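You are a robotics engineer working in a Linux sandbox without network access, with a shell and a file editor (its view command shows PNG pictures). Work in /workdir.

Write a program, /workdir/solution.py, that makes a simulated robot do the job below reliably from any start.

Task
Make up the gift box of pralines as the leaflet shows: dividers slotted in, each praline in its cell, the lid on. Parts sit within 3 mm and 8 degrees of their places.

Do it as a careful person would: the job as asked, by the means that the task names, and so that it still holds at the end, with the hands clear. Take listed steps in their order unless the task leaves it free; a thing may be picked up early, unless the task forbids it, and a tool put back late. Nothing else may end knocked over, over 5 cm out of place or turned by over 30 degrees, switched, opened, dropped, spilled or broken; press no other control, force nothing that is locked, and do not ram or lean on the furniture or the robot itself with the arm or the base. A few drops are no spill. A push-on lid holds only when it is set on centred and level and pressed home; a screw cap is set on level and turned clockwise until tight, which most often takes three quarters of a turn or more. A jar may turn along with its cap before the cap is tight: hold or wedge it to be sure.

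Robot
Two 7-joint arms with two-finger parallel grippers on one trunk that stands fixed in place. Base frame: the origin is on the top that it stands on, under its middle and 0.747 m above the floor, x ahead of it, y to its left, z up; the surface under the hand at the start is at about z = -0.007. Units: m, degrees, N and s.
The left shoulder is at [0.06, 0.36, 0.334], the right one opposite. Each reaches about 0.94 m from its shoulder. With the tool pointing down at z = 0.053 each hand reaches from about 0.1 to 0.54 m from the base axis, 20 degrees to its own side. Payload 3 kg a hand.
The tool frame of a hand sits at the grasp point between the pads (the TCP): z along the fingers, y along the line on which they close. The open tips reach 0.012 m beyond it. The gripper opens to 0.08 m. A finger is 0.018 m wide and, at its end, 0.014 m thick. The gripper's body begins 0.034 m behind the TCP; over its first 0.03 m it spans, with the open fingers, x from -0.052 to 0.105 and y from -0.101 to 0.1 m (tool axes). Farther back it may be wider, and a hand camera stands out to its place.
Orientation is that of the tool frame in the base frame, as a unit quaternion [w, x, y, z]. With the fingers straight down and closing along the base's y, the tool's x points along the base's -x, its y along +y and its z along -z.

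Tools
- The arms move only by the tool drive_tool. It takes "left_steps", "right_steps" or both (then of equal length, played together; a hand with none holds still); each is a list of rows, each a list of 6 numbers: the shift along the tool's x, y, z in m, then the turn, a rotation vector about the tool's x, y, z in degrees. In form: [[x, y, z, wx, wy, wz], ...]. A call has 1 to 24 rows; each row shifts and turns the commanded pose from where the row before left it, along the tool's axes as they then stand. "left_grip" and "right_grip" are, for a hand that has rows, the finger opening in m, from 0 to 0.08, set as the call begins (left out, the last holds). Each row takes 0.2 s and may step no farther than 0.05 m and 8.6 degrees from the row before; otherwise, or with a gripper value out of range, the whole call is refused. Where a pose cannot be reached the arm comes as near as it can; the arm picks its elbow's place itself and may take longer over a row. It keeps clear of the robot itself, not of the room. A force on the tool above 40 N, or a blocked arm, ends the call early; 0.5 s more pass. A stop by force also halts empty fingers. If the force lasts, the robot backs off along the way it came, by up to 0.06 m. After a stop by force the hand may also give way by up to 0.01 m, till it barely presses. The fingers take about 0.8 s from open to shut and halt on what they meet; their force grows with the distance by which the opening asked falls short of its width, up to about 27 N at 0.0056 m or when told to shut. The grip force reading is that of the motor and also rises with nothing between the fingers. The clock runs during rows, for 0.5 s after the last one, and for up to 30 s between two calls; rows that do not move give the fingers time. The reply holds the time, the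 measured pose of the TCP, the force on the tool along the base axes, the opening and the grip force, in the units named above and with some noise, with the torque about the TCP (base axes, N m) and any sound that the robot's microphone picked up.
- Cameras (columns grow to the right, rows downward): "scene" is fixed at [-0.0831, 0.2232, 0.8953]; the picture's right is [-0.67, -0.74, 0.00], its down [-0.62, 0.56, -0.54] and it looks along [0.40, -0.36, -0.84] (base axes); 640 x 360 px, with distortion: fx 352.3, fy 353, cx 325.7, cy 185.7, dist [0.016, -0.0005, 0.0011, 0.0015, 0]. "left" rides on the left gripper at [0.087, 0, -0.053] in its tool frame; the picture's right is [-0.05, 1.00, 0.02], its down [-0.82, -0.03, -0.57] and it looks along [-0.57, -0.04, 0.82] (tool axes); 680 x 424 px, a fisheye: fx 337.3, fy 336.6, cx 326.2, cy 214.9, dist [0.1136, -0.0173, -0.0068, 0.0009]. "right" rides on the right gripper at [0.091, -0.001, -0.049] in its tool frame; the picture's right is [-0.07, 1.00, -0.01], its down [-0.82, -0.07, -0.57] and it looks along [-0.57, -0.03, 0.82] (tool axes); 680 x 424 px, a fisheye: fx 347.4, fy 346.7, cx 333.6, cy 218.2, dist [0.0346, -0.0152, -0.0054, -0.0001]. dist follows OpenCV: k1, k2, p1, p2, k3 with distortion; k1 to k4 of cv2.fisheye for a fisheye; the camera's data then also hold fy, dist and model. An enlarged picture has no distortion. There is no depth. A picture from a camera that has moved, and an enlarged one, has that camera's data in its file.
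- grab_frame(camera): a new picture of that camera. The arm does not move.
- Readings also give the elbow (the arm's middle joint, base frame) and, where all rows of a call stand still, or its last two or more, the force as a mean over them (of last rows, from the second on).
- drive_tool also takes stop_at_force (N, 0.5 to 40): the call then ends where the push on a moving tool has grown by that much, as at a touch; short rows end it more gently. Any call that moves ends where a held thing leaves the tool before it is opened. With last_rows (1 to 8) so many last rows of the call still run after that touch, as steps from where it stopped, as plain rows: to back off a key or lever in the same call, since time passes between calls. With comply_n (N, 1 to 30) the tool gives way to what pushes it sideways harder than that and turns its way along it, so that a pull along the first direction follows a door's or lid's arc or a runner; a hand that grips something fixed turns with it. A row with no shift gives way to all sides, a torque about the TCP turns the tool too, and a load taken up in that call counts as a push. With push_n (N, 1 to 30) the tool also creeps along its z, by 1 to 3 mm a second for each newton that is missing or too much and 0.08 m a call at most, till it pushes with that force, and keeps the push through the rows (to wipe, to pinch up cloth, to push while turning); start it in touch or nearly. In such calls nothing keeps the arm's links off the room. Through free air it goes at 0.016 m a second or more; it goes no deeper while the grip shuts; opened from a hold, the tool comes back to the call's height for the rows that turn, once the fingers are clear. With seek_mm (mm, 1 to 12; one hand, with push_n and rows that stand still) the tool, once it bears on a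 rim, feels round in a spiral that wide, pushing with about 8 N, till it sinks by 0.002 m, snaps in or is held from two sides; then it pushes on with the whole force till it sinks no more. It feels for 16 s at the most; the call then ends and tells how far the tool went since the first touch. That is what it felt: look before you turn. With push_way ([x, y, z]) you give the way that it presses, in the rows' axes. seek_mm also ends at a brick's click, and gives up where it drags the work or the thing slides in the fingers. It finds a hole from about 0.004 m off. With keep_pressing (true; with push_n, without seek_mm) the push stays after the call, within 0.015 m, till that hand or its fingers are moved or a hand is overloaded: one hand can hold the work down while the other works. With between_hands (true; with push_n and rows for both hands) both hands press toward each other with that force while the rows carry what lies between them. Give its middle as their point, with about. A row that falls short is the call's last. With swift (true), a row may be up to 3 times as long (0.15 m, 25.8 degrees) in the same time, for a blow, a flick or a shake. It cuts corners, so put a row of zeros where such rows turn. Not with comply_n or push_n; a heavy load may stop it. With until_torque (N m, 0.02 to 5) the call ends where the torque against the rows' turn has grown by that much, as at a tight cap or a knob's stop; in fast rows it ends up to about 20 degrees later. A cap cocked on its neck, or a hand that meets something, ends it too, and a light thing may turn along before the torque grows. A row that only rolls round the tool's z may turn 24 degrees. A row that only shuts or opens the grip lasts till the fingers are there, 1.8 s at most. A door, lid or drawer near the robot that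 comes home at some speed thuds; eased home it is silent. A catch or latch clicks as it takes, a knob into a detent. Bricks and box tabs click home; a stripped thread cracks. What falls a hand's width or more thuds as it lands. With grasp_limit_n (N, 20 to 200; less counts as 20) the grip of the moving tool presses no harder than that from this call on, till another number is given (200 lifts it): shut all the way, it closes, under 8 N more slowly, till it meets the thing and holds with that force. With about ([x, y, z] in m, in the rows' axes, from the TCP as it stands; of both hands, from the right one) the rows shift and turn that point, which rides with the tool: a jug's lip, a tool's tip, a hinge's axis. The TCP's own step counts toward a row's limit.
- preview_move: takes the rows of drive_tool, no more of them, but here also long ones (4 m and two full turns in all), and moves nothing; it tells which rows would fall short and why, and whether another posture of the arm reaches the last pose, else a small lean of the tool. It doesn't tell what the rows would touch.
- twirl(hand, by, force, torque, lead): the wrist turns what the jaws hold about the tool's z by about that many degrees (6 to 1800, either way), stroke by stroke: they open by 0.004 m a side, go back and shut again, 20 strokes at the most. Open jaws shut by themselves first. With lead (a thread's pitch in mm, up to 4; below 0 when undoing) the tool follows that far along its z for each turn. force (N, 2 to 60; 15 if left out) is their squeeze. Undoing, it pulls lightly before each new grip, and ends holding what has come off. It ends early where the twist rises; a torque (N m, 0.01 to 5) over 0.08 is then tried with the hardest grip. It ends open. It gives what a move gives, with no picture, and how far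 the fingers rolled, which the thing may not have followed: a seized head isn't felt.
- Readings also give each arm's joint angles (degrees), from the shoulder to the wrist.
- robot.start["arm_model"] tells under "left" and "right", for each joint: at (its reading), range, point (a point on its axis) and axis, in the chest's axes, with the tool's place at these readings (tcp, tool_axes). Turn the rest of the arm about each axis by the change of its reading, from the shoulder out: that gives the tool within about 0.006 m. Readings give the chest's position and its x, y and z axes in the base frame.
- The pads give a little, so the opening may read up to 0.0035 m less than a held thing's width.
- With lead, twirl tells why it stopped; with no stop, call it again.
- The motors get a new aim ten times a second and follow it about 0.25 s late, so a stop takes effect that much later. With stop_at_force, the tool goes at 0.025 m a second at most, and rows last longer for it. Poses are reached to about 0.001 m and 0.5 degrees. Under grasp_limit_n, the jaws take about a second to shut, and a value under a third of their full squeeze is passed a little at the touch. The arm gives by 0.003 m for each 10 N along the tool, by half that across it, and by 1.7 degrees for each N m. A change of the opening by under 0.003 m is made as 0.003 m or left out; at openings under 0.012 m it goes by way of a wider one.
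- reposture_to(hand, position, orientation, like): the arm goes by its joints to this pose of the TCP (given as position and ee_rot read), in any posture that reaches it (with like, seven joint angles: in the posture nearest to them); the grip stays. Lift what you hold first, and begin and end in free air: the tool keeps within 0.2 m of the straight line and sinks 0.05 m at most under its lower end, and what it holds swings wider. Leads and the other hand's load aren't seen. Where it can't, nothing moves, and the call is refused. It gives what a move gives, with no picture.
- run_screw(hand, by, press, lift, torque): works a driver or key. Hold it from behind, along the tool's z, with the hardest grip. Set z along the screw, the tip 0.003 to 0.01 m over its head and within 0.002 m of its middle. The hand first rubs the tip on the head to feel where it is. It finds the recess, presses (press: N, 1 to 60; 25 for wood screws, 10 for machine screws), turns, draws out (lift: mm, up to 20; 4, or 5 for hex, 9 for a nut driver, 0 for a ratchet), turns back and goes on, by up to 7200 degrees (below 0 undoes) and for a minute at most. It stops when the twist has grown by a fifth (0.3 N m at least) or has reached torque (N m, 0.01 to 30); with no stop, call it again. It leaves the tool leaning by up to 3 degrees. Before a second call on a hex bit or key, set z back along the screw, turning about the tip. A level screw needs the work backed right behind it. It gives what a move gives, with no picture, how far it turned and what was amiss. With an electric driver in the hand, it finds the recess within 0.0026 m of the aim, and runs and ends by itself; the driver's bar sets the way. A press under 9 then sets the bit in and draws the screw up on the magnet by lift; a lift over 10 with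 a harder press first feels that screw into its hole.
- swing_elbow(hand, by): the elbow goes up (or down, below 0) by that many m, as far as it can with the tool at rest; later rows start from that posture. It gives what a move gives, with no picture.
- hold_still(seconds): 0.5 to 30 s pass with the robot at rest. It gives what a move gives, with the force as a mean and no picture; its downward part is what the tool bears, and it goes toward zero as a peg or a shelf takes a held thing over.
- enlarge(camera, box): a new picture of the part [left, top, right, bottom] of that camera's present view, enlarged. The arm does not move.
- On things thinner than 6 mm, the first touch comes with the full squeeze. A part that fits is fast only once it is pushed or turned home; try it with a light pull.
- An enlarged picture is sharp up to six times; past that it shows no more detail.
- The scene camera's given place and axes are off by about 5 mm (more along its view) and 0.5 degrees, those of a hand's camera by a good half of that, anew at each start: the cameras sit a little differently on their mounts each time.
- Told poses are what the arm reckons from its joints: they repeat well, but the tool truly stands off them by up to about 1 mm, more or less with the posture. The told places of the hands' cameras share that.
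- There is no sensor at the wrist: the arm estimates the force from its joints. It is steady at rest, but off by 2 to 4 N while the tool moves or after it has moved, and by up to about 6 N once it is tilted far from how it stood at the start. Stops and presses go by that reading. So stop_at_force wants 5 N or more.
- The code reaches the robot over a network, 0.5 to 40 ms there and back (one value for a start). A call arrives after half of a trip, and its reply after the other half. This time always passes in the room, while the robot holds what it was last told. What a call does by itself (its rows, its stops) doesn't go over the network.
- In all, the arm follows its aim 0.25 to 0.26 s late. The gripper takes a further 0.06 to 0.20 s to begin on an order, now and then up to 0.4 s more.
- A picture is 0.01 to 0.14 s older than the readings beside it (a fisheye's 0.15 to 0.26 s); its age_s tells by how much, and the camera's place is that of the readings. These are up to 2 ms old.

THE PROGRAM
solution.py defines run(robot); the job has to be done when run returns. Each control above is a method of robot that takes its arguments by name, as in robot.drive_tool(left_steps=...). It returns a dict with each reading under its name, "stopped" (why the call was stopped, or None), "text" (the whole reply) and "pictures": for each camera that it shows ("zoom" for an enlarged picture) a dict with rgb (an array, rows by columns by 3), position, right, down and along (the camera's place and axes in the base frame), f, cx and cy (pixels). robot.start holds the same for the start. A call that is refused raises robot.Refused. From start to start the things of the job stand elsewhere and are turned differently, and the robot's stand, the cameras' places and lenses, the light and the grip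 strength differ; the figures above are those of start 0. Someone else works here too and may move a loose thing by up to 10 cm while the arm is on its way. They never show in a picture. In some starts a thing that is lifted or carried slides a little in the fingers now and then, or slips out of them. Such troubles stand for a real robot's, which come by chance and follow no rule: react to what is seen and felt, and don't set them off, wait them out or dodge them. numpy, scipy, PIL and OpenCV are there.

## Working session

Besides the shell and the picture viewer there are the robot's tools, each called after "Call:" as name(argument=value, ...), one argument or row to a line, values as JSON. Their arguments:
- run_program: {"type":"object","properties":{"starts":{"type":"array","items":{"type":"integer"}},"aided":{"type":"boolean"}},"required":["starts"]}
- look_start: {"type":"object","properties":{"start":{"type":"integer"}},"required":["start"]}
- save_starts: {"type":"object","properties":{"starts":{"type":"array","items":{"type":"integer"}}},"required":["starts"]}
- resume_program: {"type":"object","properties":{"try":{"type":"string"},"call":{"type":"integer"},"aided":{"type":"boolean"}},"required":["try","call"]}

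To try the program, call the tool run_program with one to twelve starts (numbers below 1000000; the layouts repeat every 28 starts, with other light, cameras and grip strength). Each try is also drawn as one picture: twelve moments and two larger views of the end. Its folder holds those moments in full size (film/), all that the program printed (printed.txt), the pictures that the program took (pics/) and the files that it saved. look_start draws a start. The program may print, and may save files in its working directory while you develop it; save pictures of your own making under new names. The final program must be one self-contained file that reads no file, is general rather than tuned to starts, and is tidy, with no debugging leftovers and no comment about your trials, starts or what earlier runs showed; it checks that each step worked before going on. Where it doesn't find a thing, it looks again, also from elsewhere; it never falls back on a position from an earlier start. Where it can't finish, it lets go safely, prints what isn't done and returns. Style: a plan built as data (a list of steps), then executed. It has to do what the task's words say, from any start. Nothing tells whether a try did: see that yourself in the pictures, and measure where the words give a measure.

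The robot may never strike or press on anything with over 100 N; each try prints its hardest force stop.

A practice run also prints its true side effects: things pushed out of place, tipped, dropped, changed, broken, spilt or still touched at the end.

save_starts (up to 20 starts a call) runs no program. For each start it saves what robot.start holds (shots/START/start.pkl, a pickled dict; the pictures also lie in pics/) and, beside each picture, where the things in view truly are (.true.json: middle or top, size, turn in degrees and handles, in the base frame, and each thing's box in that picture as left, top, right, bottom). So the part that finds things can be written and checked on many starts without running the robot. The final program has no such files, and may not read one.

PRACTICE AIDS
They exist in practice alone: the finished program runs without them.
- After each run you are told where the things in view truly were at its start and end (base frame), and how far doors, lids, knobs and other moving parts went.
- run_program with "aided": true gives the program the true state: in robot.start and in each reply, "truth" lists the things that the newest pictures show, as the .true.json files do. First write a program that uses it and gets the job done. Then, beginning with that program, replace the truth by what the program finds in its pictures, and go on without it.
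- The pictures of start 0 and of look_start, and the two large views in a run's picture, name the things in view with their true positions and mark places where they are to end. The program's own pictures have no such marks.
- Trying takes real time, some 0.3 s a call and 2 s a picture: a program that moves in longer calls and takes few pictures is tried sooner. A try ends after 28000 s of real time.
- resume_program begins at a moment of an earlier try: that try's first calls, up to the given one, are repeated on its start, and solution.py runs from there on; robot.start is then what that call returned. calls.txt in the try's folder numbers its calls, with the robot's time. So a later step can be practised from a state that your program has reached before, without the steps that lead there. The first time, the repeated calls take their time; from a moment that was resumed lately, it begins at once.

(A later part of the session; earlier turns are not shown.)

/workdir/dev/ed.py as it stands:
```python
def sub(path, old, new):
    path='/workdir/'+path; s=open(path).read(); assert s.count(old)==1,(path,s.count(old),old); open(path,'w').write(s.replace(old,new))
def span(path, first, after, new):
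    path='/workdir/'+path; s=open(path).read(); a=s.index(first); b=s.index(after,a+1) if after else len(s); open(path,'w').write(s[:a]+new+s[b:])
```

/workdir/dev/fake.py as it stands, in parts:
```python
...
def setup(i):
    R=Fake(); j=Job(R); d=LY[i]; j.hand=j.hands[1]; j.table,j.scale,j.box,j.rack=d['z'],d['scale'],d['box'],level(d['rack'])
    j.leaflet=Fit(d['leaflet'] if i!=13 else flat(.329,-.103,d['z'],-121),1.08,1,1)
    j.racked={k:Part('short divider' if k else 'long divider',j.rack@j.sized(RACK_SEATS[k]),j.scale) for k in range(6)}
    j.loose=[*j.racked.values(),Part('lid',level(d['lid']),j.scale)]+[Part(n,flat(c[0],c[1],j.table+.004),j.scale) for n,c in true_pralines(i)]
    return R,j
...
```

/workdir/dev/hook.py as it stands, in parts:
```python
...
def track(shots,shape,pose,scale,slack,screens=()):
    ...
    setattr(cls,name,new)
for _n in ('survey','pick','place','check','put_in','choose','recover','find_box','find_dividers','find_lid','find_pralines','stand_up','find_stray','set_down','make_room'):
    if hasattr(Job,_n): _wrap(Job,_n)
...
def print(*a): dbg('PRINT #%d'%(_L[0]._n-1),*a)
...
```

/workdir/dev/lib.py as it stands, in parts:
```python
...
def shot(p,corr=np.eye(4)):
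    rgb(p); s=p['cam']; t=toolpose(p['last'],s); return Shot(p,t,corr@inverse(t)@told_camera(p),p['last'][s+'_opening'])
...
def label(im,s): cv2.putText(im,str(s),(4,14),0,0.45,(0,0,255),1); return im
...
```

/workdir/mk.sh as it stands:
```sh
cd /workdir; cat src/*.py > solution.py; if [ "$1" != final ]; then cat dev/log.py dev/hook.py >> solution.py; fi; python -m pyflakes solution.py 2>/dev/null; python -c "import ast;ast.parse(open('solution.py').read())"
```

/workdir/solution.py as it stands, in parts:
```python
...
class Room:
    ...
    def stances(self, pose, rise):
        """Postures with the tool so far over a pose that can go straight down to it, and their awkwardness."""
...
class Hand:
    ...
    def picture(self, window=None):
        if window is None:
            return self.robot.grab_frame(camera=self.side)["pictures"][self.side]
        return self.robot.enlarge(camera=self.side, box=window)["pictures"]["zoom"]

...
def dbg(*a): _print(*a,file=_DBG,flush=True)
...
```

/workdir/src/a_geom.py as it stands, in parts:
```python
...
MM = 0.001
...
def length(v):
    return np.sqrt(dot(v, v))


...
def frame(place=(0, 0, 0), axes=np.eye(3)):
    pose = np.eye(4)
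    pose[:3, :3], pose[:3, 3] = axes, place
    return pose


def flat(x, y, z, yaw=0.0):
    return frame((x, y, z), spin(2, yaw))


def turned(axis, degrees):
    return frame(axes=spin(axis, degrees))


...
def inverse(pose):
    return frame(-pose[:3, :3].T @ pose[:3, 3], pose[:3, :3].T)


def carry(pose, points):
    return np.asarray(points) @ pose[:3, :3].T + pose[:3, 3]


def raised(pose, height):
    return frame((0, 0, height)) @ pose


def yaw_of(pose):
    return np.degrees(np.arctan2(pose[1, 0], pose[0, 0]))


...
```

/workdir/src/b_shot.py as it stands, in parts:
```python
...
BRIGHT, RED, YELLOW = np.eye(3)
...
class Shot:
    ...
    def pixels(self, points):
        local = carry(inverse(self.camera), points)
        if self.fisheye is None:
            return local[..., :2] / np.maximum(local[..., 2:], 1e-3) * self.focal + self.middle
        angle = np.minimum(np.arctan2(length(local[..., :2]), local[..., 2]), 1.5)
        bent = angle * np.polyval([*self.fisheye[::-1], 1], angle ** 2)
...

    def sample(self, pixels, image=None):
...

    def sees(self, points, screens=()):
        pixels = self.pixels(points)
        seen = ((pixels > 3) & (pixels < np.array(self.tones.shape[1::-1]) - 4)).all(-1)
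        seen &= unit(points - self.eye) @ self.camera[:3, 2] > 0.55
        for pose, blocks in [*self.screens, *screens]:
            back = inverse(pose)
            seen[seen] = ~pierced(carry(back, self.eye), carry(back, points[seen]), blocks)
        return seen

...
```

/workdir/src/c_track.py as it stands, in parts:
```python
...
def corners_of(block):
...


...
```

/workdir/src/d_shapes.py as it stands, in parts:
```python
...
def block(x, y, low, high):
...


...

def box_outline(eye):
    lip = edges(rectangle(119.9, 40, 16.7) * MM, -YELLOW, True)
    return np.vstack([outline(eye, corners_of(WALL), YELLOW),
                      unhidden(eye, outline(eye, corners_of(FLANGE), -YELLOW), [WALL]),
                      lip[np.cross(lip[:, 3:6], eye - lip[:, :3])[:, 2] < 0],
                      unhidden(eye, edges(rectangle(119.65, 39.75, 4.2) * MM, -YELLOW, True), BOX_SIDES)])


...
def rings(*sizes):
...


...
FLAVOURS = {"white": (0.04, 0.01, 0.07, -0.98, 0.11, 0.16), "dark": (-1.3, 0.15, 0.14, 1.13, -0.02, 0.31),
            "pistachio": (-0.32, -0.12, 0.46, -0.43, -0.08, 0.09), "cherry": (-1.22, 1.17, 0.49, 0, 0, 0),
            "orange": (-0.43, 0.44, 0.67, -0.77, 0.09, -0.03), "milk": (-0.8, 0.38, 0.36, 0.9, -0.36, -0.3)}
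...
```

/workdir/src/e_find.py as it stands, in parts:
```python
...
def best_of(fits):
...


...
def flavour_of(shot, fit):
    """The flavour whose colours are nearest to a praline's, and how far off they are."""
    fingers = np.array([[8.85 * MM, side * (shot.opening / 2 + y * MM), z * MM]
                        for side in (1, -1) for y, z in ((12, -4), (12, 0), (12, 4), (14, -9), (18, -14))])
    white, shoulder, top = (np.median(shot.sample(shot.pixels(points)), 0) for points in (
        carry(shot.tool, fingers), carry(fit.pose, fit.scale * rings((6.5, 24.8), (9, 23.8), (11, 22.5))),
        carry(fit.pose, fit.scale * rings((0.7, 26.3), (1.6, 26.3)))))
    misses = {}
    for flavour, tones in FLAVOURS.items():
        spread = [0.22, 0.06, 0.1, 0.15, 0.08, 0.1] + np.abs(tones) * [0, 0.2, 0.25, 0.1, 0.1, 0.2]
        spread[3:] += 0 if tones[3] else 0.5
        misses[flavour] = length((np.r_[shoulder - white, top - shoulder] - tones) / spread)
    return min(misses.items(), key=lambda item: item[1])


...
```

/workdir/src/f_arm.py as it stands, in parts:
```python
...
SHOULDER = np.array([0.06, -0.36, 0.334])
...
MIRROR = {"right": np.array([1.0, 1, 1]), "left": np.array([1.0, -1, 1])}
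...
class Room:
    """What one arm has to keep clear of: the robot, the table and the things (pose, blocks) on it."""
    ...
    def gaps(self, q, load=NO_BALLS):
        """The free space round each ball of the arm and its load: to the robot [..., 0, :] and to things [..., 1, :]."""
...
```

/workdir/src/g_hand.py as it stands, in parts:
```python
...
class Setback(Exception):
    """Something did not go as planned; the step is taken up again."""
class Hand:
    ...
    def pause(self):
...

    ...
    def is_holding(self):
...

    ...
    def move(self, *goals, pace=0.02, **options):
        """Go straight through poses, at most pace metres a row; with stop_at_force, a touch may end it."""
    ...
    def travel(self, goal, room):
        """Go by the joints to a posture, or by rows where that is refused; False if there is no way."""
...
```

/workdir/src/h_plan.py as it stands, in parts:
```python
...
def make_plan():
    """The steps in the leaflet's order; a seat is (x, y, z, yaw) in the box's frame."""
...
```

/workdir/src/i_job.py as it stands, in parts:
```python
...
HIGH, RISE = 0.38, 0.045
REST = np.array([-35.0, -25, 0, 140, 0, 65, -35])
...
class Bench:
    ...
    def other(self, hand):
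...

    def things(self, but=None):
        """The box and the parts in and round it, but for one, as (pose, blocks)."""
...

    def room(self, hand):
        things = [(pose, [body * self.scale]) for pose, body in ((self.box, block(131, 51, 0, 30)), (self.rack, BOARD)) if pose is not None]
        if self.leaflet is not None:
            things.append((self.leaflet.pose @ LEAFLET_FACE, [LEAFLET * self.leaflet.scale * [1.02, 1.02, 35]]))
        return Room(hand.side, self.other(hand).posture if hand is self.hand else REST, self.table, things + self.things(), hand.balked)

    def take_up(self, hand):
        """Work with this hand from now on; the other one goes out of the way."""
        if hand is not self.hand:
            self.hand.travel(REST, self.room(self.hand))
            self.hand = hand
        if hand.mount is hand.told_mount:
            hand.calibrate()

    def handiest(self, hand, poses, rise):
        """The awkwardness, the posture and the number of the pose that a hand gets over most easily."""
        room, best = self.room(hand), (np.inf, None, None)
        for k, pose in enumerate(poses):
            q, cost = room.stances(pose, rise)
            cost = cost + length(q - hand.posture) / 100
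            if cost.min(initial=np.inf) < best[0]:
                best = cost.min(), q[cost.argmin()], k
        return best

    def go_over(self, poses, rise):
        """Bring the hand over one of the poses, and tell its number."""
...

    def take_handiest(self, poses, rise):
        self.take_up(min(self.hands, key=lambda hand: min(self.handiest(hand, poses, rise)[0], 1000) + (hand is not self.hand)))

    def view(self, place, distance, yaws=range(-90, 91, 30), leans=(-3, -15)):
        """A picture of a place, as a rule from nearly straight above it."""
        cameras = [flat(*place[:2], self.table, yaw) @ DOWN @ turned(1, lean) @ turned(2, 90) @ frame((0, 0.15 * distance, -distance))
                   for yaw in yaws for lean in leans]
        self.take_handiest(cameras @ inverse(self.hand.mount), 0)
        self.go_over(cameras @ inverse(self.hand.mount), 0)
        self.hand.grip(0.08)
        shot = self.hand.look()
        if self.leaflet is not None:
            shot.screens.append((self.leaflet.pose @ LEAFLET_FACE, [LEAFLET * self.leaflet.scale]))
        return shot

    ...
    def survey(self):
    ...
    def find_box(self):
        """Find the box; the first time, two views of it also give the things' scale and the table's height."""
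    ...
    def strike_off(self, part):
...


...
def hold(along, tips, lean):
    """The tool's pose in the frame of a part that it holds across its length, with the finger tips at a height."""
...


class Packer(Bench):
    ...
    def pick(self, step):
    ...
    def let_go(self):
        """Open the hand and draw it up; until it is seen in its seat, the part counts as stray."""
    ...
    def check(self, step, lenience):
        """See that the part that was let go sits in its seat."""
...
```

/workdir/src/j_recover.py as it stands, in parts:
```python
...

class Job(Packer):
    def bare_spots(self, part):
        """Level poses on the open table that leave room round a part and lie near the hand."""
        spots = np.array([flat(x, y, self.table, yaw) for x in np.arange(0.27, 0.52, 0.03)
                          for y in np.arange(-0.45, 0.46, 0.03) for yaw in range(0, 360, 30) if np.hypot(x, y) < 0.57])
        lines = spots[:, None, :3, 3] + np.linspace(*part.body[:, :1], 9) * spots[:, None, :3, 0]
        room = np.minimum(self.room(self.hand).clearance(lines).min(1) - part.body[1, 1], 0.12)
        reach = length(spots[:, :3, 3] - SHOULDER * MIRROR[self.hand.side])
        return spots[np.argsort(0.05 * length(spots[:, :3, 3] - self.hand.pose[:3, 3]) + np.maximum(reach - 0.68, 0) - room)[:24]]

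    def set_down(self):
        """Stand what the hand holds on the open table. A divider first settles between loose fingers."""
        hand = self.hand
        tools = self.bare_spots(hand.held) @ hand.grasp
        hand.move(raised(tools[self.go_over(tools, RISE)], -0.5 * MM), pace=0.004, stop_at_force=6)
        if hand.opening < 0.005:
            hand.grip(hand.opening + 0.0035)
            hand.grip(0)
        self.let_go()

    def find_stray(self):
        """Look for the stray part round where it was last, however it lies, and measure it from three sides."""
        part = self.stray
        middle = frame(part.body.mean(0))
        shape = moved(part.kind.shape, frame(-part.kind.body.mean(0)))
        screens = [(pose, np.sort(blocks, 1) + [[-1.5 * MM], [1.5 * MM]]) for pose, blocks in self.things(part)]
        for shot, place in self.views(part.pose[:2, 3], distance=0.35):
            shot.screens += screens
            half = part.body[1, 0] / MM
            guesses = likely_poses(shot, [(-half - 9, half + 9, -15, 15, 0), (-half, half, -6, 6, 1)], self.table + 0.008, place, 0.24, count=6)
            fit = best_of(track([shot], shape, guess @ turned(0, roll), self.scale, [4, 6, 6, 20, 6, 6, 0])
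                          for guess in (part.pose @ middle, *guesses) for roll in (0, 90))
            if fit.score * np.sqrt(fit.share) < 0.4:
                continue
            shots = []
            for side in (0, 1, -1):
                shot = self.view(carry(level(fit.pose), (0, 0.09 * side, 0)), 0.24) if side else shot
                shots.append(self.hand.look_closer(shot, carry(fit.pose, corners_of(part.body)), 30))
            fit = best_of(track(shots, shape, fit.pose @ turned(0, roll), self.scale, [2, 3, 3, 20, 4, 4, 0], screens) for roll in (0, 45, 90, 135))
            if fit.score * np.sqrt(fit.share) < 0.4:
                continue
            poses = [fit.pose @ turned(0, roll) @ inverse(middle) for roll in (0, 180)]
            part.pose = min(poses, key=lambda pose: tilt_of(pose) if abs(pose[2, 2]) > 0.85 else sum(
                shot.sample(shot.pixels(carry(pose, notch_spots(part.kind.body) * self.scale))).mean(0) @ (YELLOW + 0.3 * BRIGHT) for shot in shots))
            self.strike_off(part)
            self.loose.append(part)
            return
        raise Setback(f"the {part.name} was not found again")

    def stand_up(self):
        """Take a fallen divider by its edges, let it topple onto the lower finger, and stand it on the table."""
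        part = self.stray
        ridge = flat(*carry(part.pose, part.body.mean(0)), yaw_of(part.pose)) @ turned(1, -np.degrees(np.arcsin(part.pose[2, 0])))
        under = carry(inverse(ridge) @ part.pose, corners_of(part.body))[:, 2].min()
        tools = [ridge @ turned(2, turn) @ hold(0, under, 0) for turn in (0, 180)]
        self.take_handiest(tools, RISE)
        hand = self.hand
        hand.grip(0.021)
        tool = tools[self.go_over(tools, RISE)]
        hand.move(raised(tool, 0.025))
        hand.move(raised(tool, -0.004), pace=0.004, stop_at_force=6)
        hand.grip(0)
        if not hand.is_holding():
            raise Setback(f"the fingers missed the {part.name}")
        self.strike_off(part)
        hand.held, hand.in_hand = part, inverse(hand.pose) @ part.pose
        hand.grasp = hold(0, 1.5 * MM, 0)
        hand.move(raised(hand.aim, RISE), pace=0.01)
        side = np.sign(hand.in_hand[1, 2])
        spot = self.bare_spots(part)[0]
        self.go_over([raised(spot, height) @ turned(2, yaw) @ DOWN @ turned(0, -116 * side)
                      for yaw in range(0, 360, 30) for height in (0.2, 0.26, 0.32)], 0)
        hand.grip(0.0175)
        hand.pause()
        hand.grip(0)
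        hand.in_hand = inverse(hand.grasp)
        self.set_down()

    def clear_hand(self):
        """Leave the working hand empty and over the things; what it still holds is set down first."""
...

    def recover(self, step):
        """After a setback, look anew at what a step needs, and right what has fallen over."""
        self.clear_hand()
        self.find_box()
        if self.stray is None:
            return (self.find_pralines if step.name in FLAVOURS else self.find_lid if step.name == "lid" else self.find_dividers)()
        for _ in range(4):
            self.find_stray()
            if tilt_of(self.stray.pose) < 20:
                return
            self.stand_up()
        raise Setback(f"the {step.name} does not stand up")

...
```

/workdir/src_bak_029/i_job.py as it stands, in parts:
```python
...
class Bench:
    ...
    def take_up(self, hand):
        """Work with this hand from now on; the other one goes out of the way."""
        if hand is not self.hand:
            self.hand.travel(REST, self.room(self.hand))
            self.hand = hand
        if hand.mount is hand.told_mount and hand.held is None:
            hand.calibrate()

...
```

```bash
cd /workdir/dev; python - <<'E'
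from ed import *
sub('src/b_shot.py','''    def sees(self, points''','''    def colour(self, points):
        """The tones at some points, against the white of the fingers."""
        fingers = [(8.85 * MM, side * (self.opening / 2 + y * MM), z * MM)
                   for side in (1, -1) for y, z in ((12, -4), (12, 0), (12, 4), (14, -9), (18, -14))]
        return np.subtract(*(np.median(self.sample(self.pixels(some)), 0) for some in (points, carry(self.tool, fingers))))

    def sees(self, points''')
span('src/e_find.py','    fingers = np.array','    misses = {}','''    shoulder, top = (shot.colour(carry(fit.pose, fit.scale * points))
                     for points in (rings((6.5, 24.8), (9, 23.8), (11, 22.5)), rings((0.7, 26.3), (1.6, 26.3))))
''')
sub('src/e_find.py','np.r_[shoulder - white, top','np.r_[shoulder, top')
sub('src/i_job.py','''    def room(self, hand):
''','''    def room(self, hand, beside=None):
        """What an arm has to keep clear of; the other arm is at rest by the time it works, unless its posture is given."""
''')
sub('src/i_job.py','''        return Room(hand.side, self.other(hand).posture if hand is self.hand else REST, self.table,''','''        if beside is None:
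            beside = self.other(hand).posture if hand is self.hand else REST
        return Room(hand.side, beside, self.table,''')
sub('src/i_job.py','if hand.mount is hand.told_mount:','if hand.mount is hand.told_mount and hand.held is None:')
sub('src/i_job.py','def handiest(self, hand, poses, rise):','def handiest(self, hand, poses, rise, beside=None):')
sub('src/i_job.py','room, best = self.room(hand), (np.inf','room, best = self.room(hand, beside), (np.inf')
span('src/j_recover.py','    def stand_up','    def recover','''    def end_holds(self, part, tips):
        """Holds towards either end of a divider, with the hand leaning away from its middle."""
        end = min(part.body[1, 0] - 0.009, 0.06 * self.scale)
        return [turned(2, turn) @ hold(along, tips, lean) for turn in (0, 180) for along, lean in ((-end, -16), (end, 38))]

    def take_fallen(self):
        """Take the stray divider from above as it lies, by an end if the fingers have room there."""
        part = self.stray
        ridge = flat(*carry(part.pose, part.body.mean(0)), yaw_of(part.pose)) @ turned(1, -np.degrees(np.arcsin(part.pose[2, 0])))
        foot = ridge @ frame((0, 0, carry(inverse(ridge) @ part.pose, corners_of(part.body))[:, 2].min()))
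        others = [turned(2, turn) @ hold(along, 0, lean) for turn in (0, 180) for lean in (0, 22)
                  for along in np.linspace(*0.85 * part.body[:, 0], 9)]
        clearance, fingers = Room(self.hand.side, REST, self.table, self.things(part)).clearance, np.mgrid[-9:10:3, -24:25:3, 2:13:10].T * MM
        for holds, least in itertools.product((self.end_holds(part, 0), others), (0.002,)):
            holds = [grasp for grasp in holds if clearance(carry(foot @ grasp, fingers)).min() > least]
            if holds and self.take_handiest(foot @ holds, RISE):
                break
        else:
            raise Setback(f"the fingers find no room round the {part.name}")
        hand = self.hand
        hand.grip(0.02)
        grasp = holds[self.go_over(foot @ holds, RISE)]
        hand.move(raised(foot @ grasp, 0.025))
        hand.move(raised(foot @ grasp, -0.004), pace=0.004, stop_at_force=6)
        hand.grip(0)
        if not hand.is_holding():
            raise Setback(f"the fingers missed the {part.name}")
        self.strike_off(part)
        roll = np.sign((inverse(ridge) @ part.pose)[1, 2]) * -90 if hand.opening > 0.005 else 0
        hand.held, hand.grasp = part, grasp
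        hand.in_hand = inverse(foot @ grasp) @ ridge @ turned(0, roll) @ frame(-part.body.mean(0))
        hand.move(raised(hand.aim, RISE), pace=0.01)

    def hand_over(self):
        """Hold a divider upright by its edges, for the other hand to take it by its faces."""
        giver, taker, part = self.hand, self.other(self.hand), self.hand.held
        holds, options = self.end_holds(part, 4 * MM), []
        for place in itertools.product((0.3, 0.42), (-0.1, 0.1), (0.22, 0.34), range(0, 360, 30)):
            cost, posture, _ = self.handiest(giver, [flat(*place) @ inverse(giver.in_hand)], 0)
            if posture is not None:
                options.append((cost + self.handiest(taker, flat(*place) @ holds, RISE, posture)[0], posture))
        if not any(cost < np.inf and giver.travel(posture, self.room(giver)) for cost, posture in sorted(options, key=lambda option: option[0])[:4]):
            return
        meeting, self.hand = giver.pose @ giver.in_hand, taker
        taker.grip(0.026)
        grasp = holds[self.go_over(meeting @ holds, RISE)]
        taker.move(raised(meeting @ grasp, 0.025), meeting @ grasp, pace=0.005)
        taker.grip(0)
        if not taker.is_holding():
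            raise Setback(f"the fingers missed the {part.name}")
        giver.held, taker.held, taker.grasp, taker.in_hand = None, part, grasp, inverse(grasp)
        giver.grip(0.03)
        giver.move(giver.aim @ frame((0, 0, -RISE)), pace=0.01)
        giver.travel(REST, self.room(giver, taker.posture))

    def stand_up(self):
        self.take_fallen()
        if self.hand.opening > 0.011:
            self.hand_over()
        self.set_down()

    def clear_hands(self):
        """Leave both hands empty and over the things; what one still holds is set down first."""
        for hand in (self.hand, self.other(self.hand)):
            if hand is self.hand or hand.held is not None:
                self.take_up(hand)
                hand.pause()
                if hand.held is not None and hand.is_holding():
                    hand.move(raised(hand.aim, RISE), pace=0.01)
                    self.set_down()
                else:
                    self.let_go()

''')
s=open('/workdir/src/j_recover.py').read().replace('clear_hand()','clear_hands()'); open('/workdir/src/j_recover.py','w').write(s)
sub('src/j_recover.py','''        hand.move(raised(tools[self.go_over(tools, RISE)], -0.5 * MM), pace=0.004, stop_at_force=6)''','''        tool = tools[self.go_over(tools, RISE)]
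        hand.move(raised(tool, 0.025))
        hand.move(raised(tool, 0 if hand.held.name in FLAVOURS else -0.004), pace=0.004, stop_at_force=6)''')
sub('src/i_job.py','''        self.take_up(min(self.hands, key=lambda hand: min(self.handiest(hand, poses, rise)[0], 1000) + (hand is not self.hand)))''',
'''        """Take up the hand that gets over one of the poses more easily; False if neither does."""
        costs = [self.handiest(hand, poses, rise)[0] + (hand is not self.hand) for hand in self.hands]
        if min(costs) < np.inf:
            self.take_up(self.hands[np.argmin(costs)])
        return min(costs) < np.inf''')
sub('src/j_recover.py','''            fit = best_of(track([shot], shape, guess @ turned(0, roll), self.scale, [4, 6, 6, 20, 6, 6, 0])
                          for guess in (part.pose @ middle, *guesses) for roll in (0, 90))
''','''            fits = [track([shot], shape, guess @ turned(0, roll), self.scale, [4, 6, 6, 20, 6, 6, 0])
                    for guess in (part.pose @ middle, *guesses) for roll in (0, 90)]
            line = np.linspace(*part.body * [0.9, 0, 0], 20)
            fit = best_of(fit._replace(score=fit.score * np.clip((shot.colour(carry(fit.pose, line)) @ YELLOW - 0.2) / 0.45, 0, 1.2)) for fit in fits)
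''')
sub('dev/hook.py',"'stand_up',","'take_fallen','hand_over',")
E
cd /workdir; cat > dev/t_stand.py <<'E'
from fake import *
def one(i):
    R,j=setup(i); out=[]; t0=time.process_time()
    for step in make_plan()[:2]:
      try:
        R.width=.003; j.pick(step); part=j.hand.held; j.set_down(); n=R.n
        part.pose=part.pose@turned(2,40*i*(step.name[0]=='s'))@frame((0,0,.0015))@turned(0,90*(-1)**i)@frame(-part.body.mean(0)); R.width=.013
        j.take_fallen(); a=j.hand; g=Hand.grip; G=[]
        def grip(s,o):
            g(s,o)
            if o==0: G.append(round(1e3*j.room(s).gaps(s.posture)[0].min()))
        Hand.grip=grip; R.width=.003; j.hand_over(); Hand.grip=g; j.set_down()
        ln=lambda h: h.side[0]+'%d'%round(-np.degrees(np.arcsin(-h.grasp[2,0])))
        out.append('%s %s %s %d'%(ln(a),ln(j.hand),G,R.n-n)); j.pick(step); j.place(step); j.check(step,0)
      except Setback as e: out.append('!'+str(e)); j.hand.held=j.stray=None
    return '%2d %s b%d cpu %.0f'%(i,' | '.join(out),sum(len(h.balked) for h in j.hands),time.process_time()-t0)
for t in Pool(2).map(one,[int(a) for a in sys.argv[1:]] or range(28),1): print(t)
E
python dev/t_stand.py 2>&1 | tail -28 | head -c 2500
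```

```text
 0 l-16 r-16 [62] 29 | l-16 r-16 [17] 29 b0 cpu 15
 1 l-16 r38 [48] 36 | l-16 r-16 [13] 35 b0 cpu 13
 2 l-16 r-16 [57] 30 | l38 r38 [20] 44 b0 cpu 12
 3 r-16 l-16 [62] 34 | l38 r38 [23] 31 b0 cpu 16
 4 l-16 r-16 [62] 34 | l38 r38 [24] 31 | !no hand reaches both a short divider and its place b1 cpu 17
 5 r-16 l-16 [62] 30 | r-16 l-16 [18] 31 b0 cpu 13
 6 r38 l-16 [50] 36 | l-16 r-16 [15] 34 b0 cpu 16
 7 r0 l-16 [54] 31 | l38 r38 [21] 34 b0 cpu 13
 8 r-16 l-16 [60] 36 | l0 l0 [] 11 | !no hand reaches both a short divider and its place b0 cpu 16
 9 r-16 l-16 [59] 31 | r-16 l-16 [15] 32 b0 cpu 11
10 l-16 r-16 [55] 35 | l-16 r38 [12] 40 b0 cpu 15
11 l-16 r-16 [43] 31 | l-16 r38 [13] 29 | !no hand reaches both a short divider and its place b1 cpu 18
12 r-16 l38 [49] 36 | r-16 l38 [13] 40 b0 cpu 14
13 l-16 r38 [32] 42 | !the right hand does not get over the place | l-16 r38 [12] 40 b4 cpu 47
14 r-16 l38 [48] 36 | r-16 l-16 [13] 29 b0 cpu 15
15 l-16 r38 [50] 36 | l22 l22 [] 11 | !no hand reaches both a short divider and its place b0 cpu 19
16 r38 l38 [57] 38 | r-16 l-16 [17] 33 b0 cpu 16
17 r38 l38 [61] 37 | l-16 r-16 [12] 34 b0 cpu 13
18 r-16 l-16 [60] 32 | l38 r38 [22] 35 | !the right hand did not get to its place b1 cpu 18
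19 r-16 l38 [48] 27 | r-16 l38 [12] 37 b1 cpu 21
20 r-16 l38 [46] 35 | l-16 r-16 [11] 34 b0 cpu 19
21 r-16 l38 [53] 39 | l38 r38 [24] 32 b0 cpu 18
22 l-16 r38 [47] 25 | l38 r38 [20] 44 b1 cpu 24
23 r-16 l-16 [61] 37 | l38 r38 [23] 35 b0 cpu 19
24 r38 l-16 [52] 34 | l38 r38 [23] 43 b0 cpu 15
25 r-16 l38 [50] 25 | r-16 l-16 [15] 32 b1 cpu 21
26 r-16 l-16 [58] 32 | l38 r38 [21] 38 b0 cpu 13
27 l-16 r38 [51] 38 | r-16 l-16 [16] 32 b0 cpu 13
```

```bash
cd /workdir; cat > dev/x.py <<'E'
from fake import *
ims=[]
def px(p): return (int(150-p[1]*230),int(175-p[0]*230))
for i in (4,8,11,13,15,18,9,19):
    R,j=setup(i); im=np.full((190,300,3),255,np.uint8)
    for back,half in j.room(j.hand).blocks:
        cv2.polylines(im,[cv2.convexHull(np.array([px(p) for p in carry(inverse(back),corners_of([-half,half]))]))],True,(0,0,0))
    for p in ((.06,.36),(.06,-.36),(0,0)): cv2.circle(im,px(p),15,(99,99,99))
    for h,c in zip(j.hands,((0,0,255),(255,0,0))):
        j.hand=h
        for k in (0,1):
            s=j.bare_spots(j.racked[k])[0]; cv2.line(im,*[px(p) for p in carry(s,j.racked[k].body)],c,2)
    ims.append(label(im,i))
cv2.imwrite('v/a.png',np.vstack([np.hstack(ims[:4]),np.hstack(ims[4:])]))
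E
python dev/x.py
```

```text
(no output)
```

View /workdir/v/a.png

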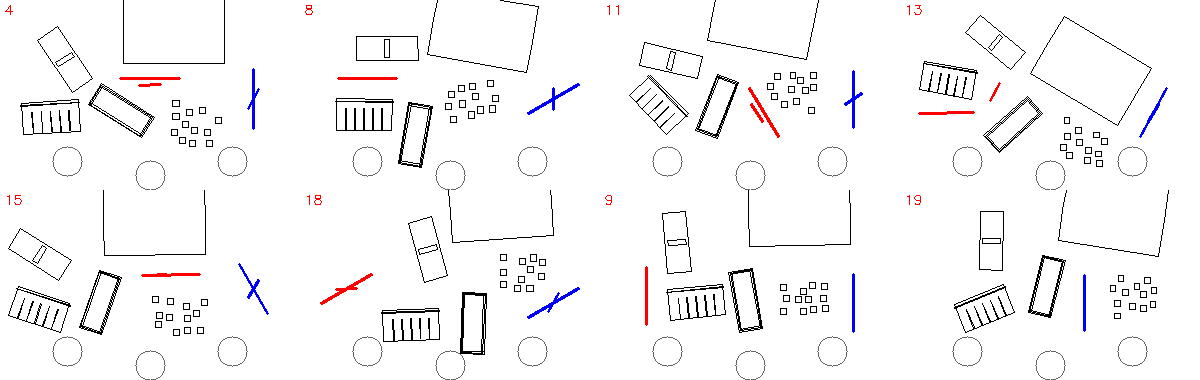

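```bash
cd /workdir/dev; python - <<'E'
from ed import *
span('src/j_recover.py','    def bare_spots','    def set_down','''    def bare_spots(self, part):
        """Level poses on the open table that leave room round a part and lie near the box."""
        spots = np.array([flat(x, y, self.table, yaw) for x in np.arange(0.26, 0.53, 0.02)
                          for y in np.arange(-0.44, 0.45, 0.02) for yaw in range(0, 360, 20) if np.hypot(x, y) < 0.57])
        lines = spots[:, None, :3, 3] + np.linspace(*part.body[:, :1], 9) * spots[:, None, :3, 0]
        berths = [(other.pose, [TRAY_BERTH]) for other in self.loose if other.name in FLAVOURS] + [(self.leaflet.pose, [LEAFLET_BERTH])]
        room = np.min([room.clearance(lines) for room in (self.room(self.hand), Room(self.hand.side, REST, self.table, berths))], (0, 2))
        reach = length(spots[:, :3, 3] - SHOULDER * MIRROR[self.hand.side])
        cost = 0.05 * length(spots[:, :2, 3] - [0.38, self.box[1, 3]]) + np.maximum(reach - 0.7, 0) - np.minimum(room - part.body[1, 1], 0.05)
        return spots[np.argsort(cost)[:60]]

''')
sub('src/d_shapes.py','''

def box_outline''','''LEAFLET_BERTH, TRAY_BERTH = np.array([[-270, -70, 0], [270, 220, 4]]) * MM, block(40, 40, 0, 4)


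def box_outline''')
sub('src/i_job.py','''costs = [self.handiest(hand, poses, rise)[0] + (hand is not self.hand) for hand in self.hands]''','''costs = [np.inf if hand.held else self.handiest(hand, poses, rise)[0] + (hand is not self.hand) for hand in self.hands]''')
sub('src/i_job.py','Take up the hand that gets over one of the poses more easily; False if neither does.','Take up the empty hand that gets over one of the poses most easily; False if none does.')
sub('src/i_job.py','''        self.take_handiest(cameras @ inverse(self.hand.mount), 0)
''','''        if not self.take_handiest(cameras @ inverse(self.hand.mount), 0):
            raise Setback("no camera gets over the place")
''')
span('src/j_recover.py','    def clear_hands','        if self.stray is None:','''    def draw_back(self):
        self.hand.pause()
        if self.hand.held and self.hand.is_holding():
            self.hand.move(raised(self.hand.aim, RISE), pace=0.01)
        else:
            self.let_go()

    def empty_hands(self):
        for hand in self.hands:
            if hand.held:
                self.take_up(hand)
                self.set_down()

    def recover(self, step):
        """After a setback, look anew at what a step needs, and right what has fallen over."""
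        self.draw_back()
        try:
            self.find_box()
        finally:
            self.empty_hands()
''')
sub('src/j_recover.py','        job.clear_hands()','        job.draw_back()\n        job.empty_hands()')
E
cd /workdir; python dev/t_stand.py 2>&1 | tail -28 | sed 's/ cpu.*//' | head -c 2500
```

```text
 0 l38 r-16 [53] 36 | l-16 r-16 [17] 32 b0
 1 l-16 r38 [48] 36 | l22 l22 [] 11 | !no hand reaches both a short divider and its place b0
 2 l-16 r-16 [57] 31 | l38 r38 [20] 36 b0
 3 r-16 l-16 [62] 33 | l22 r38 [-7] 28 b0
 4 l-16 r-16 [62] 34 | l22 r38 [1] 35 b1
 5 r-16 l-16 [62] 29 | r-16 l-16 [18] 36 b0
 6 r-16 l-16 [59] 28 | l22 r38 [-9] 35 b0
 7 r-16 l-16 [58] 32 | l22 r38 [-10] 38 b0
 8 r-16 l38 [50] 36 | l22 r38 [-8] 34 b0
 9 r-16 l-16 [59] 33 | r-16 l-16 [15] 29 b0
10 l38 r38 [61] 40 | l38 r38 [19] 33 b0
11 r-16 l-16 [57] 42 | l-16 r-16 [13] 44 b0
12 !the fingers find no room round the long divider | r22 l38 [-11] 33 b0
13 l-16 r38 [32] 39 | l-16 r38 [12] 38 b0
14 r-16 l-16 [56] 28 | !the right hand does not get over the place b1
15 l-16 r38 [50] 37 | l-16 r38 [13] 45 b0
16 r-16 l38 [52] 37 | r-16 l-16 [17] 33 b0
17 r-16 l-16 [55] 31 | r38 l38 [20] 34 b0
18 r-16 l-16 [60] 30 | l0 r38 [-2] 31 b0
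19 r-16 l-16 [56] 29 | r0 l-16 [-12] 35 b0
20 r-16 l38 [46] 35 | r-16 l38 [12] 38 b0
21 r-16 l-16 [62] 30 | l-16 r-16 [18] 30 b0
22 l-16 r38 [29] 36 | l-16 r-16 [12] 30 b0
23 r-16 l-16 [61] 36 | l38 r38 [23] 33 b0
24 l38 r38 [67] 42 | l-16 r-16 [17] 32 b0
25 l38 r-16 [50] 44 | r0 l-16 [-12] 41 b0
26 r-16 l-16 [58] 32 | l-16 r-16 [14] 30 b0
27 l-16 r-16 [60] 33 | r-16 l-16 [16] 34 b0
```

```bash
cd /workdir/dev; python - <<'E'
from ed import *
sub('src/i_job.py','block(131, 51, 0, 30)','block(131, 51, 0, 17.5)')
span('src/i_job.py','    def handiest','    def view(','''    def handiest(self, hand, poses, rise, bias=0, beside=None):
        """The awkwardness, the posture and the number of the pose that a hand gets over most easily; bias favours the first poses."""
        room, best = self.room(hand, beside), (np.inf, None, None)
        for k, pose in enumerate(poses):
            if bias * k > best[0]:
                break
            q, cost = room.stances(pose, rise)
            cost += bias * k + length(q - hand.posture) / 100
            if cost.min(initial=np.inf) < best[0]:
                best = cost.min(), q[cost.argmin()], k
        return best

    def go_over(self, poses, rise, bias=0):
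        """Bring the hand over one of the poses, and tell its number."""
        for _ in range(4):
            _, posture, k = self.handiest(self.hand, poses, rise, bias)
            if posture is not None and self.hand.travel(posture, self.room(self.hand)):
                return k
        raise Setback(f"the {self.hand.side} hand does not get over the place")

    def send_over(self, poses, rise, bias=0):
        """The same, with whichever empty hand does it more easily."""
        costs = [np.inf if hand.held else self.handiest(hand, poses, rise, bias)[0] + (hand is not self.hand) for hand in self.hands]
        if min(costs) == np.inf:
            raise Setback("no hand gets over the place")
        self.take_up(self.hands[np.argmin(costs)])
        return self.go_over(poses, rise, bias)

''')
span('src/i_job.py','        if not self.take_handiest(cameras','        self.hand.grip(0.08)','''        self.send_over(cameras @ inverse(self.hand.mount), 0)
''')
span('src/j_recover.py','        return spots[np.argsort','\n    def set_down','''        return spots[np.argsort(cost)[np.arange(100) + np.arange(100) ** 2 // 20]]
''')
sub('src/j_recover.py','lie near the box."""','lie near the box, the best first."""')
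sub('src/j_recover.py','tool = tools[self.go_over(tools, RISE)]','tool = tools[self.go_over(tools, RISE, 0.1)]')
span('src/j_recover.py','    def end_holds','    def take_fallen','''    def end_holds(self, part, tips, ways):
        """Holds on a divider, either way round; a way is the share of the distance to its end, and the hand's lean."""
        end = min(part.body[1, 0] - 0.007, 0.09)
        return [turned(2, turn) @ hold(share * end, tips, lean) for share, lean in ways for turn in (0, 180)]

''')
span('src/j_recover.py','        others = [turned','        hand.move(raised(foot @ grasp, 0.025))','''        clearance, fingers = Room(self.hand.side, REST, self.table, self.things(part)).clearance, np.mgrid[-9:10:3, -24:25:3, 0:11:10].T * MM
        holds = [grasp for grasp in self.end_holds(part, 0, END_WAYS) if clearance(carry(foot @ grasp, fingers)).min() > 0.0015]
        grasp = holds[self.send_over([foot @ grasp for grasp in holds], RISE, 0.6)]
        hand = self.hand
        hand.grip(0.02)
''')
sub('src/j_recover.py','self.end_holds(part, 4 * MM), []','self.end_holds(part, 4 * MM, END_WAYS[:2]), []')
sub('src/j_recover.py','RISE, posture)[0], posture))','RISE, beside=posture)[0], posture))')
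sub('src/j_recover.py','class Job(Packer):','''END_WAYS = [(-1, -17), (1, 40), (-1, -8), (-1, 0), (1, 25), *itertools.product((1, -0.7, 0.7, -0.35, 0.35, 0), (0, 22))]


class Job(Packer):''')
E
cd /workdir; cat > dev/probe_stand.py <<'E'

def _run(robot):
    job=Job(robot); job.survey()
    for k,step in enumerate(make_plan()[:3]):
        job.pick(step); h=job.hand; part=h.held
        tools=[raised(s,.022)@turned(0,22*(-1)**k)@h.grasp for s in job.bare_spots(part)]
        job.go_over(tools,0.02,.1); h.move(raised(h.aim,-.03),pace=.005,stop_at_force=6); h.grip(.05); job.let_go()
        job.find_stray(); dbg('!! pose',part.pose[:3,3],part.pose[2,:3])
        g=Hand.grip
        def grip(self,o): g(self,o); self.picture(); dbg('!! #%d %s grip %.4f -> %.4f %.1f'%(robot._n-1,self.side,o,self.opening,self.squeeze),self.pose[:3,3],'gap %.0f'%(1e3*job.room(self,job.other(self).posture).gaps(self.posture)[0].min()))
        Hand.grip=grip; W=END_WAYS[:]
        try:
            if k==2: END_WAYS[:]=W[3:]
            job.take_fallen(); END_WAYS[:]=W; job.hand_over(); job.set_down()
        finally: Hand.grip=g
        job.find_stray(); dbg('!! pose',part.pose[:3,3],part.pose[2,:3])
        job.pick(step); job.place(step); job.check(step,0)
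E
python dev/t_stand.py 2>&1 | tail -28 | sed 's/ cpu.*//;s/^\(..\) [^!|]*|/\1/' | tr '\n' ';' | head -c 2500; sh mk.sh; cat dev/probe_stand.py >> solution.py
```

```text
 0 l40 r40 [30] 34 b0; 1 l-17 r-17 [19] 34 b0; 2 l40 r40 [27] 34 b0; 3 l-8 r40 [16] 29 b0; 4 l-17 r-17 [24] 39 b0; 5 r-17 l-17 [24] 33 b0; 6 l0 r40 [10] 37 b0; 7 l0 r40 [9] 32 b0; 8 l0 r40 [10] 35 b0; 9 r-17 l-17 [21] 29 b0;10 l40 r40 [26] 35 b0;11 l-17 r40 [18] 41 b0;12 r-17 l-17 [20] 30 b0;13 l-17 r40 [17] 38 b0;14 r-17 l-17 [19] 30 b0;15 l0 r40 [9] 31 b0;16 r0 l40 [10] 30 b0;17 r40 l40 [26] 35 b0;18 r0 l40 [10] 33 b0;19 r0 l40 [8] 32 b0;20 l-17 r40 [17] 44 b0;21 r-17 l-17 [24] 35 b0;22 l-17 r40 [18] 43 b0;23 l-8 r40 [15] 36 b0;24 l0 r40 [10] 38 b1;25 r-17 l-17 [21] 36 b0;26 r-17 l-17 [21] 30 b0;27 r-17 l-17 [22] 31 b0;
```

Call:
run_program(
  starts=[9],
  aided=true,
)

```text
start 9: the program ran to its end; ended at 489 s after 415 calls; force stops 0; side effects: none; picture: runs/032_start9/film.png
truly, at the start (base frame, m): long praline box middle [0.282, 0.018, 0.002], turned -170.0 degrees; long gold divider middle [0.328, 0.24, 0.007], turned -84.0 degrees; short gold divider middle [0.249, 0.31, 0.007], turned -84.0 degrees; short gold divider middle [0.253, 0.272, 0.007], turned -84.0 degrees; short gold divider middle [0.256, 0.233, 0.007], turned -84.0 degrees; short gold divider middle [0.26, 0.195, 0.007], turned -84.0 degrees; short gold divider middle [0.264, 0.157, 0.007], turned -84.0 degrees; dark praline middle [0.234, -0.144, 0.01], turned 165.0 degrees; white praline middle [0.344, -0.272, 0.01], turned 165.0 degrees; cherry praline middle [0.245, -0.328, 0.01], turned -41.0 degrees; pistachio praline middle [0.343, -0.324, 0.01], turned -162.0 degrees;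 milk praline middle [0.288, -0.32, 0.01], turned 61.0 degrees; orange praline middle [0.242, -0.277, 0.01], turned 104.0 degrees; dark praline middle [0.335, -0.147, 0.01], turned 96.0 degrees; white praline middle [0.283, -0.256, 0.01], turned 32.0 degrees; cherry praline middle [0.321, -0.231, 0.01], turned 16.0 degrees
truly, at the end (base frame, m): long praline box middle [0.28, 0.017, 0.002], turned -170.0 degrees; long gold divider middle [0.28, 0.016, 0.004], turned -171.0 degrees; short gold divider middle [0.249, 0.31, 0.007], turned -84.0 degrees; short gold divider middle [0.253, 0.272, 0.007], turned -84.0 degrees; short gold divider middle [0.256, 0.233, 0.007], turned -84.0 degrees; short gold divider middle [0.36, 0.03, 0.003], turned -170.0 degrees; short gold divider middle [0.201, 0.003, 0.003], turned 9.0 degrees; dark praline middle [0.234, -0.144, 0.01], turned 165.0 degrees; white praline middle [0.344, -0.272, 0.01], turned 165.0 degrees; cherry praline middle [0.245, -0.328, 0.01], turned -41.0 degrees; pistachio praline middle [0.343, -0.324, 0.01], turned -162.0 degrees; milk praline middle [0.288, -0.32, 0.01], turned 61.0 degrees; orange praline middle [0.242, -0.277, 0.01], turned 104.0 degrees; dark praline middle [0.335, -0.147, 0.01], turned 96.0 degrees; white praline middle [0.283, -0.256, 0.01], turned 32.0 degrees; cherry praline middle [0.321, -0.231, 0.01], turned 16.0 degrees
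```

```bash
cd /workdir; grep -h '!!\|check \[\|Error' runs/032_start9/dbg.txt | cut -c1-130 | head -50
```

```text
!! pose [ 0.2576 -0.0776 -0.0043] [ 0.0083  0.9845 -0.1749]
!! #93 right grip 0.0200 -> 0.0202 0.0 [ 0.3426 -0.0601  0.0562] gap 138
!! #97 right grip 0.0000 -> 0.0125 33.6 [ 0.3489 -0.0703  0.0082] gap 154
!! #103 left grip 0.0260 -> 0.0262 0.0 [0.3981 0.5964 0.3602] gap 194
!! #112 left grip 0.0000 -> 0.0026 34.7 [0.253  0.0187 0.3572] gap 49
!! #114 right grip 0.0300 -> 0.0304 0.2 [0.3549 0.1741 0.3463] gap 104
!! #130 left grip 0.0061 -> 0.0051 0.0 [0.6138 0.1599 0.0091] gap 232
!! #132 left grip 0.0000 -> 0.0026 33.9 [0.6138 0.1599 0.0091] gap 232
!! #134 left grip 0.0126 -> 0.0125 0.0 [0.6137 0.1599 0.009 ] gap 232
!! pose [ 0.52    0.1594 -0.005 ] [ 0.005  -0.0209  0.9998]
   #179 check [ 1.4 -0.6 -0.4 -1.1  0.  -0.1] score 0.74 share 0.87
!! pose [ 0.4378  0.1213 -0.0079] [ 0.0044 -0.9254  0.3791]
!! #223 right grip 0.0200 -> 0.0195 0.1 [0.4704 0.1054 0.0532] gap 217
!! #227 right grip 0.0000 -> 0.0125 33.6 [0.4722 0.1022 0.0088] gap 210
!! #234 left grip 0.0260 -> 0.0259 0.0 [0.3971 0.5958 0.3603] gap 213
!! #239 left grip 0.0000 -> 0.0026 33.7 [0.3001 0.1371 0.3584] gap 21
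!! #241 right grip 0.0300 -> 0.0304 0.0 [0.3095 0.061  0.3468] gap 21
!! #254 left grip 0.0061 -> 0.0070 0.1 [0.4698 0.1149 0.0112] gap 275
!! #256 left grip 0.0000 -> 0.0026 34.2 [0.4699 0.1149 0.0112] gap 275
!! #258 left grip 0.0126 -> 0.0125 0.0 [0.4698 0.1149 0.0112] gap 275
!! pose [ 0.44    0.1381 -0.0069] [-0.      0.0568  0.9984]
   #298 check [-1.5  0.3 -0.1 -0.2  0.1  0.2] score 0.83 share 0.84
!! pose [ 0.4399  0.1199 -0.0035] [-0.0048 -0.9773 -0.2118]
!! #338 right grip 0.0200 -> 0.0198 0.0 [0.4094 0.1369 0.0499] gap 95
!! #342 right grip 0.0000 -> 0.0125 34.1 [0.4078 0.138  0.0054] gap 107
!! #348 left grip 0.0260 -> 0.0259 0.2 [0.3976 0.5961 0.361 ] gap 211
!! #354 left grip 0.0000 -> 0.0026 33.8 [ 0.4556 -0.0804  0.2378] gap 9
!! #356 right grip 0.0300 -> 0.0294 0.0 [ 0.3837 -0.1105  0.227 ] gap 9
!! #371 left grip 0.0061 -> 0.0070 0.0 [0.5001 0.1397 0.0098] gap 260
!! #373 left grip 0.0000 -> 0.0026 34.0 [0.5001 0.1397 0.0098] gap 260
!! #375 left grip 0.0126 -> 0.0125 0.0 [0.5001 0.1397 0.0098] gap 260
!! pose [ 0.4598  0.139  -0.0059] [-0.003   0.0043  1.    ]
   #412 check [ 1.4 -0.1  0.1  0.1 -0.  -0.1] score 0.84 share 0.82
```

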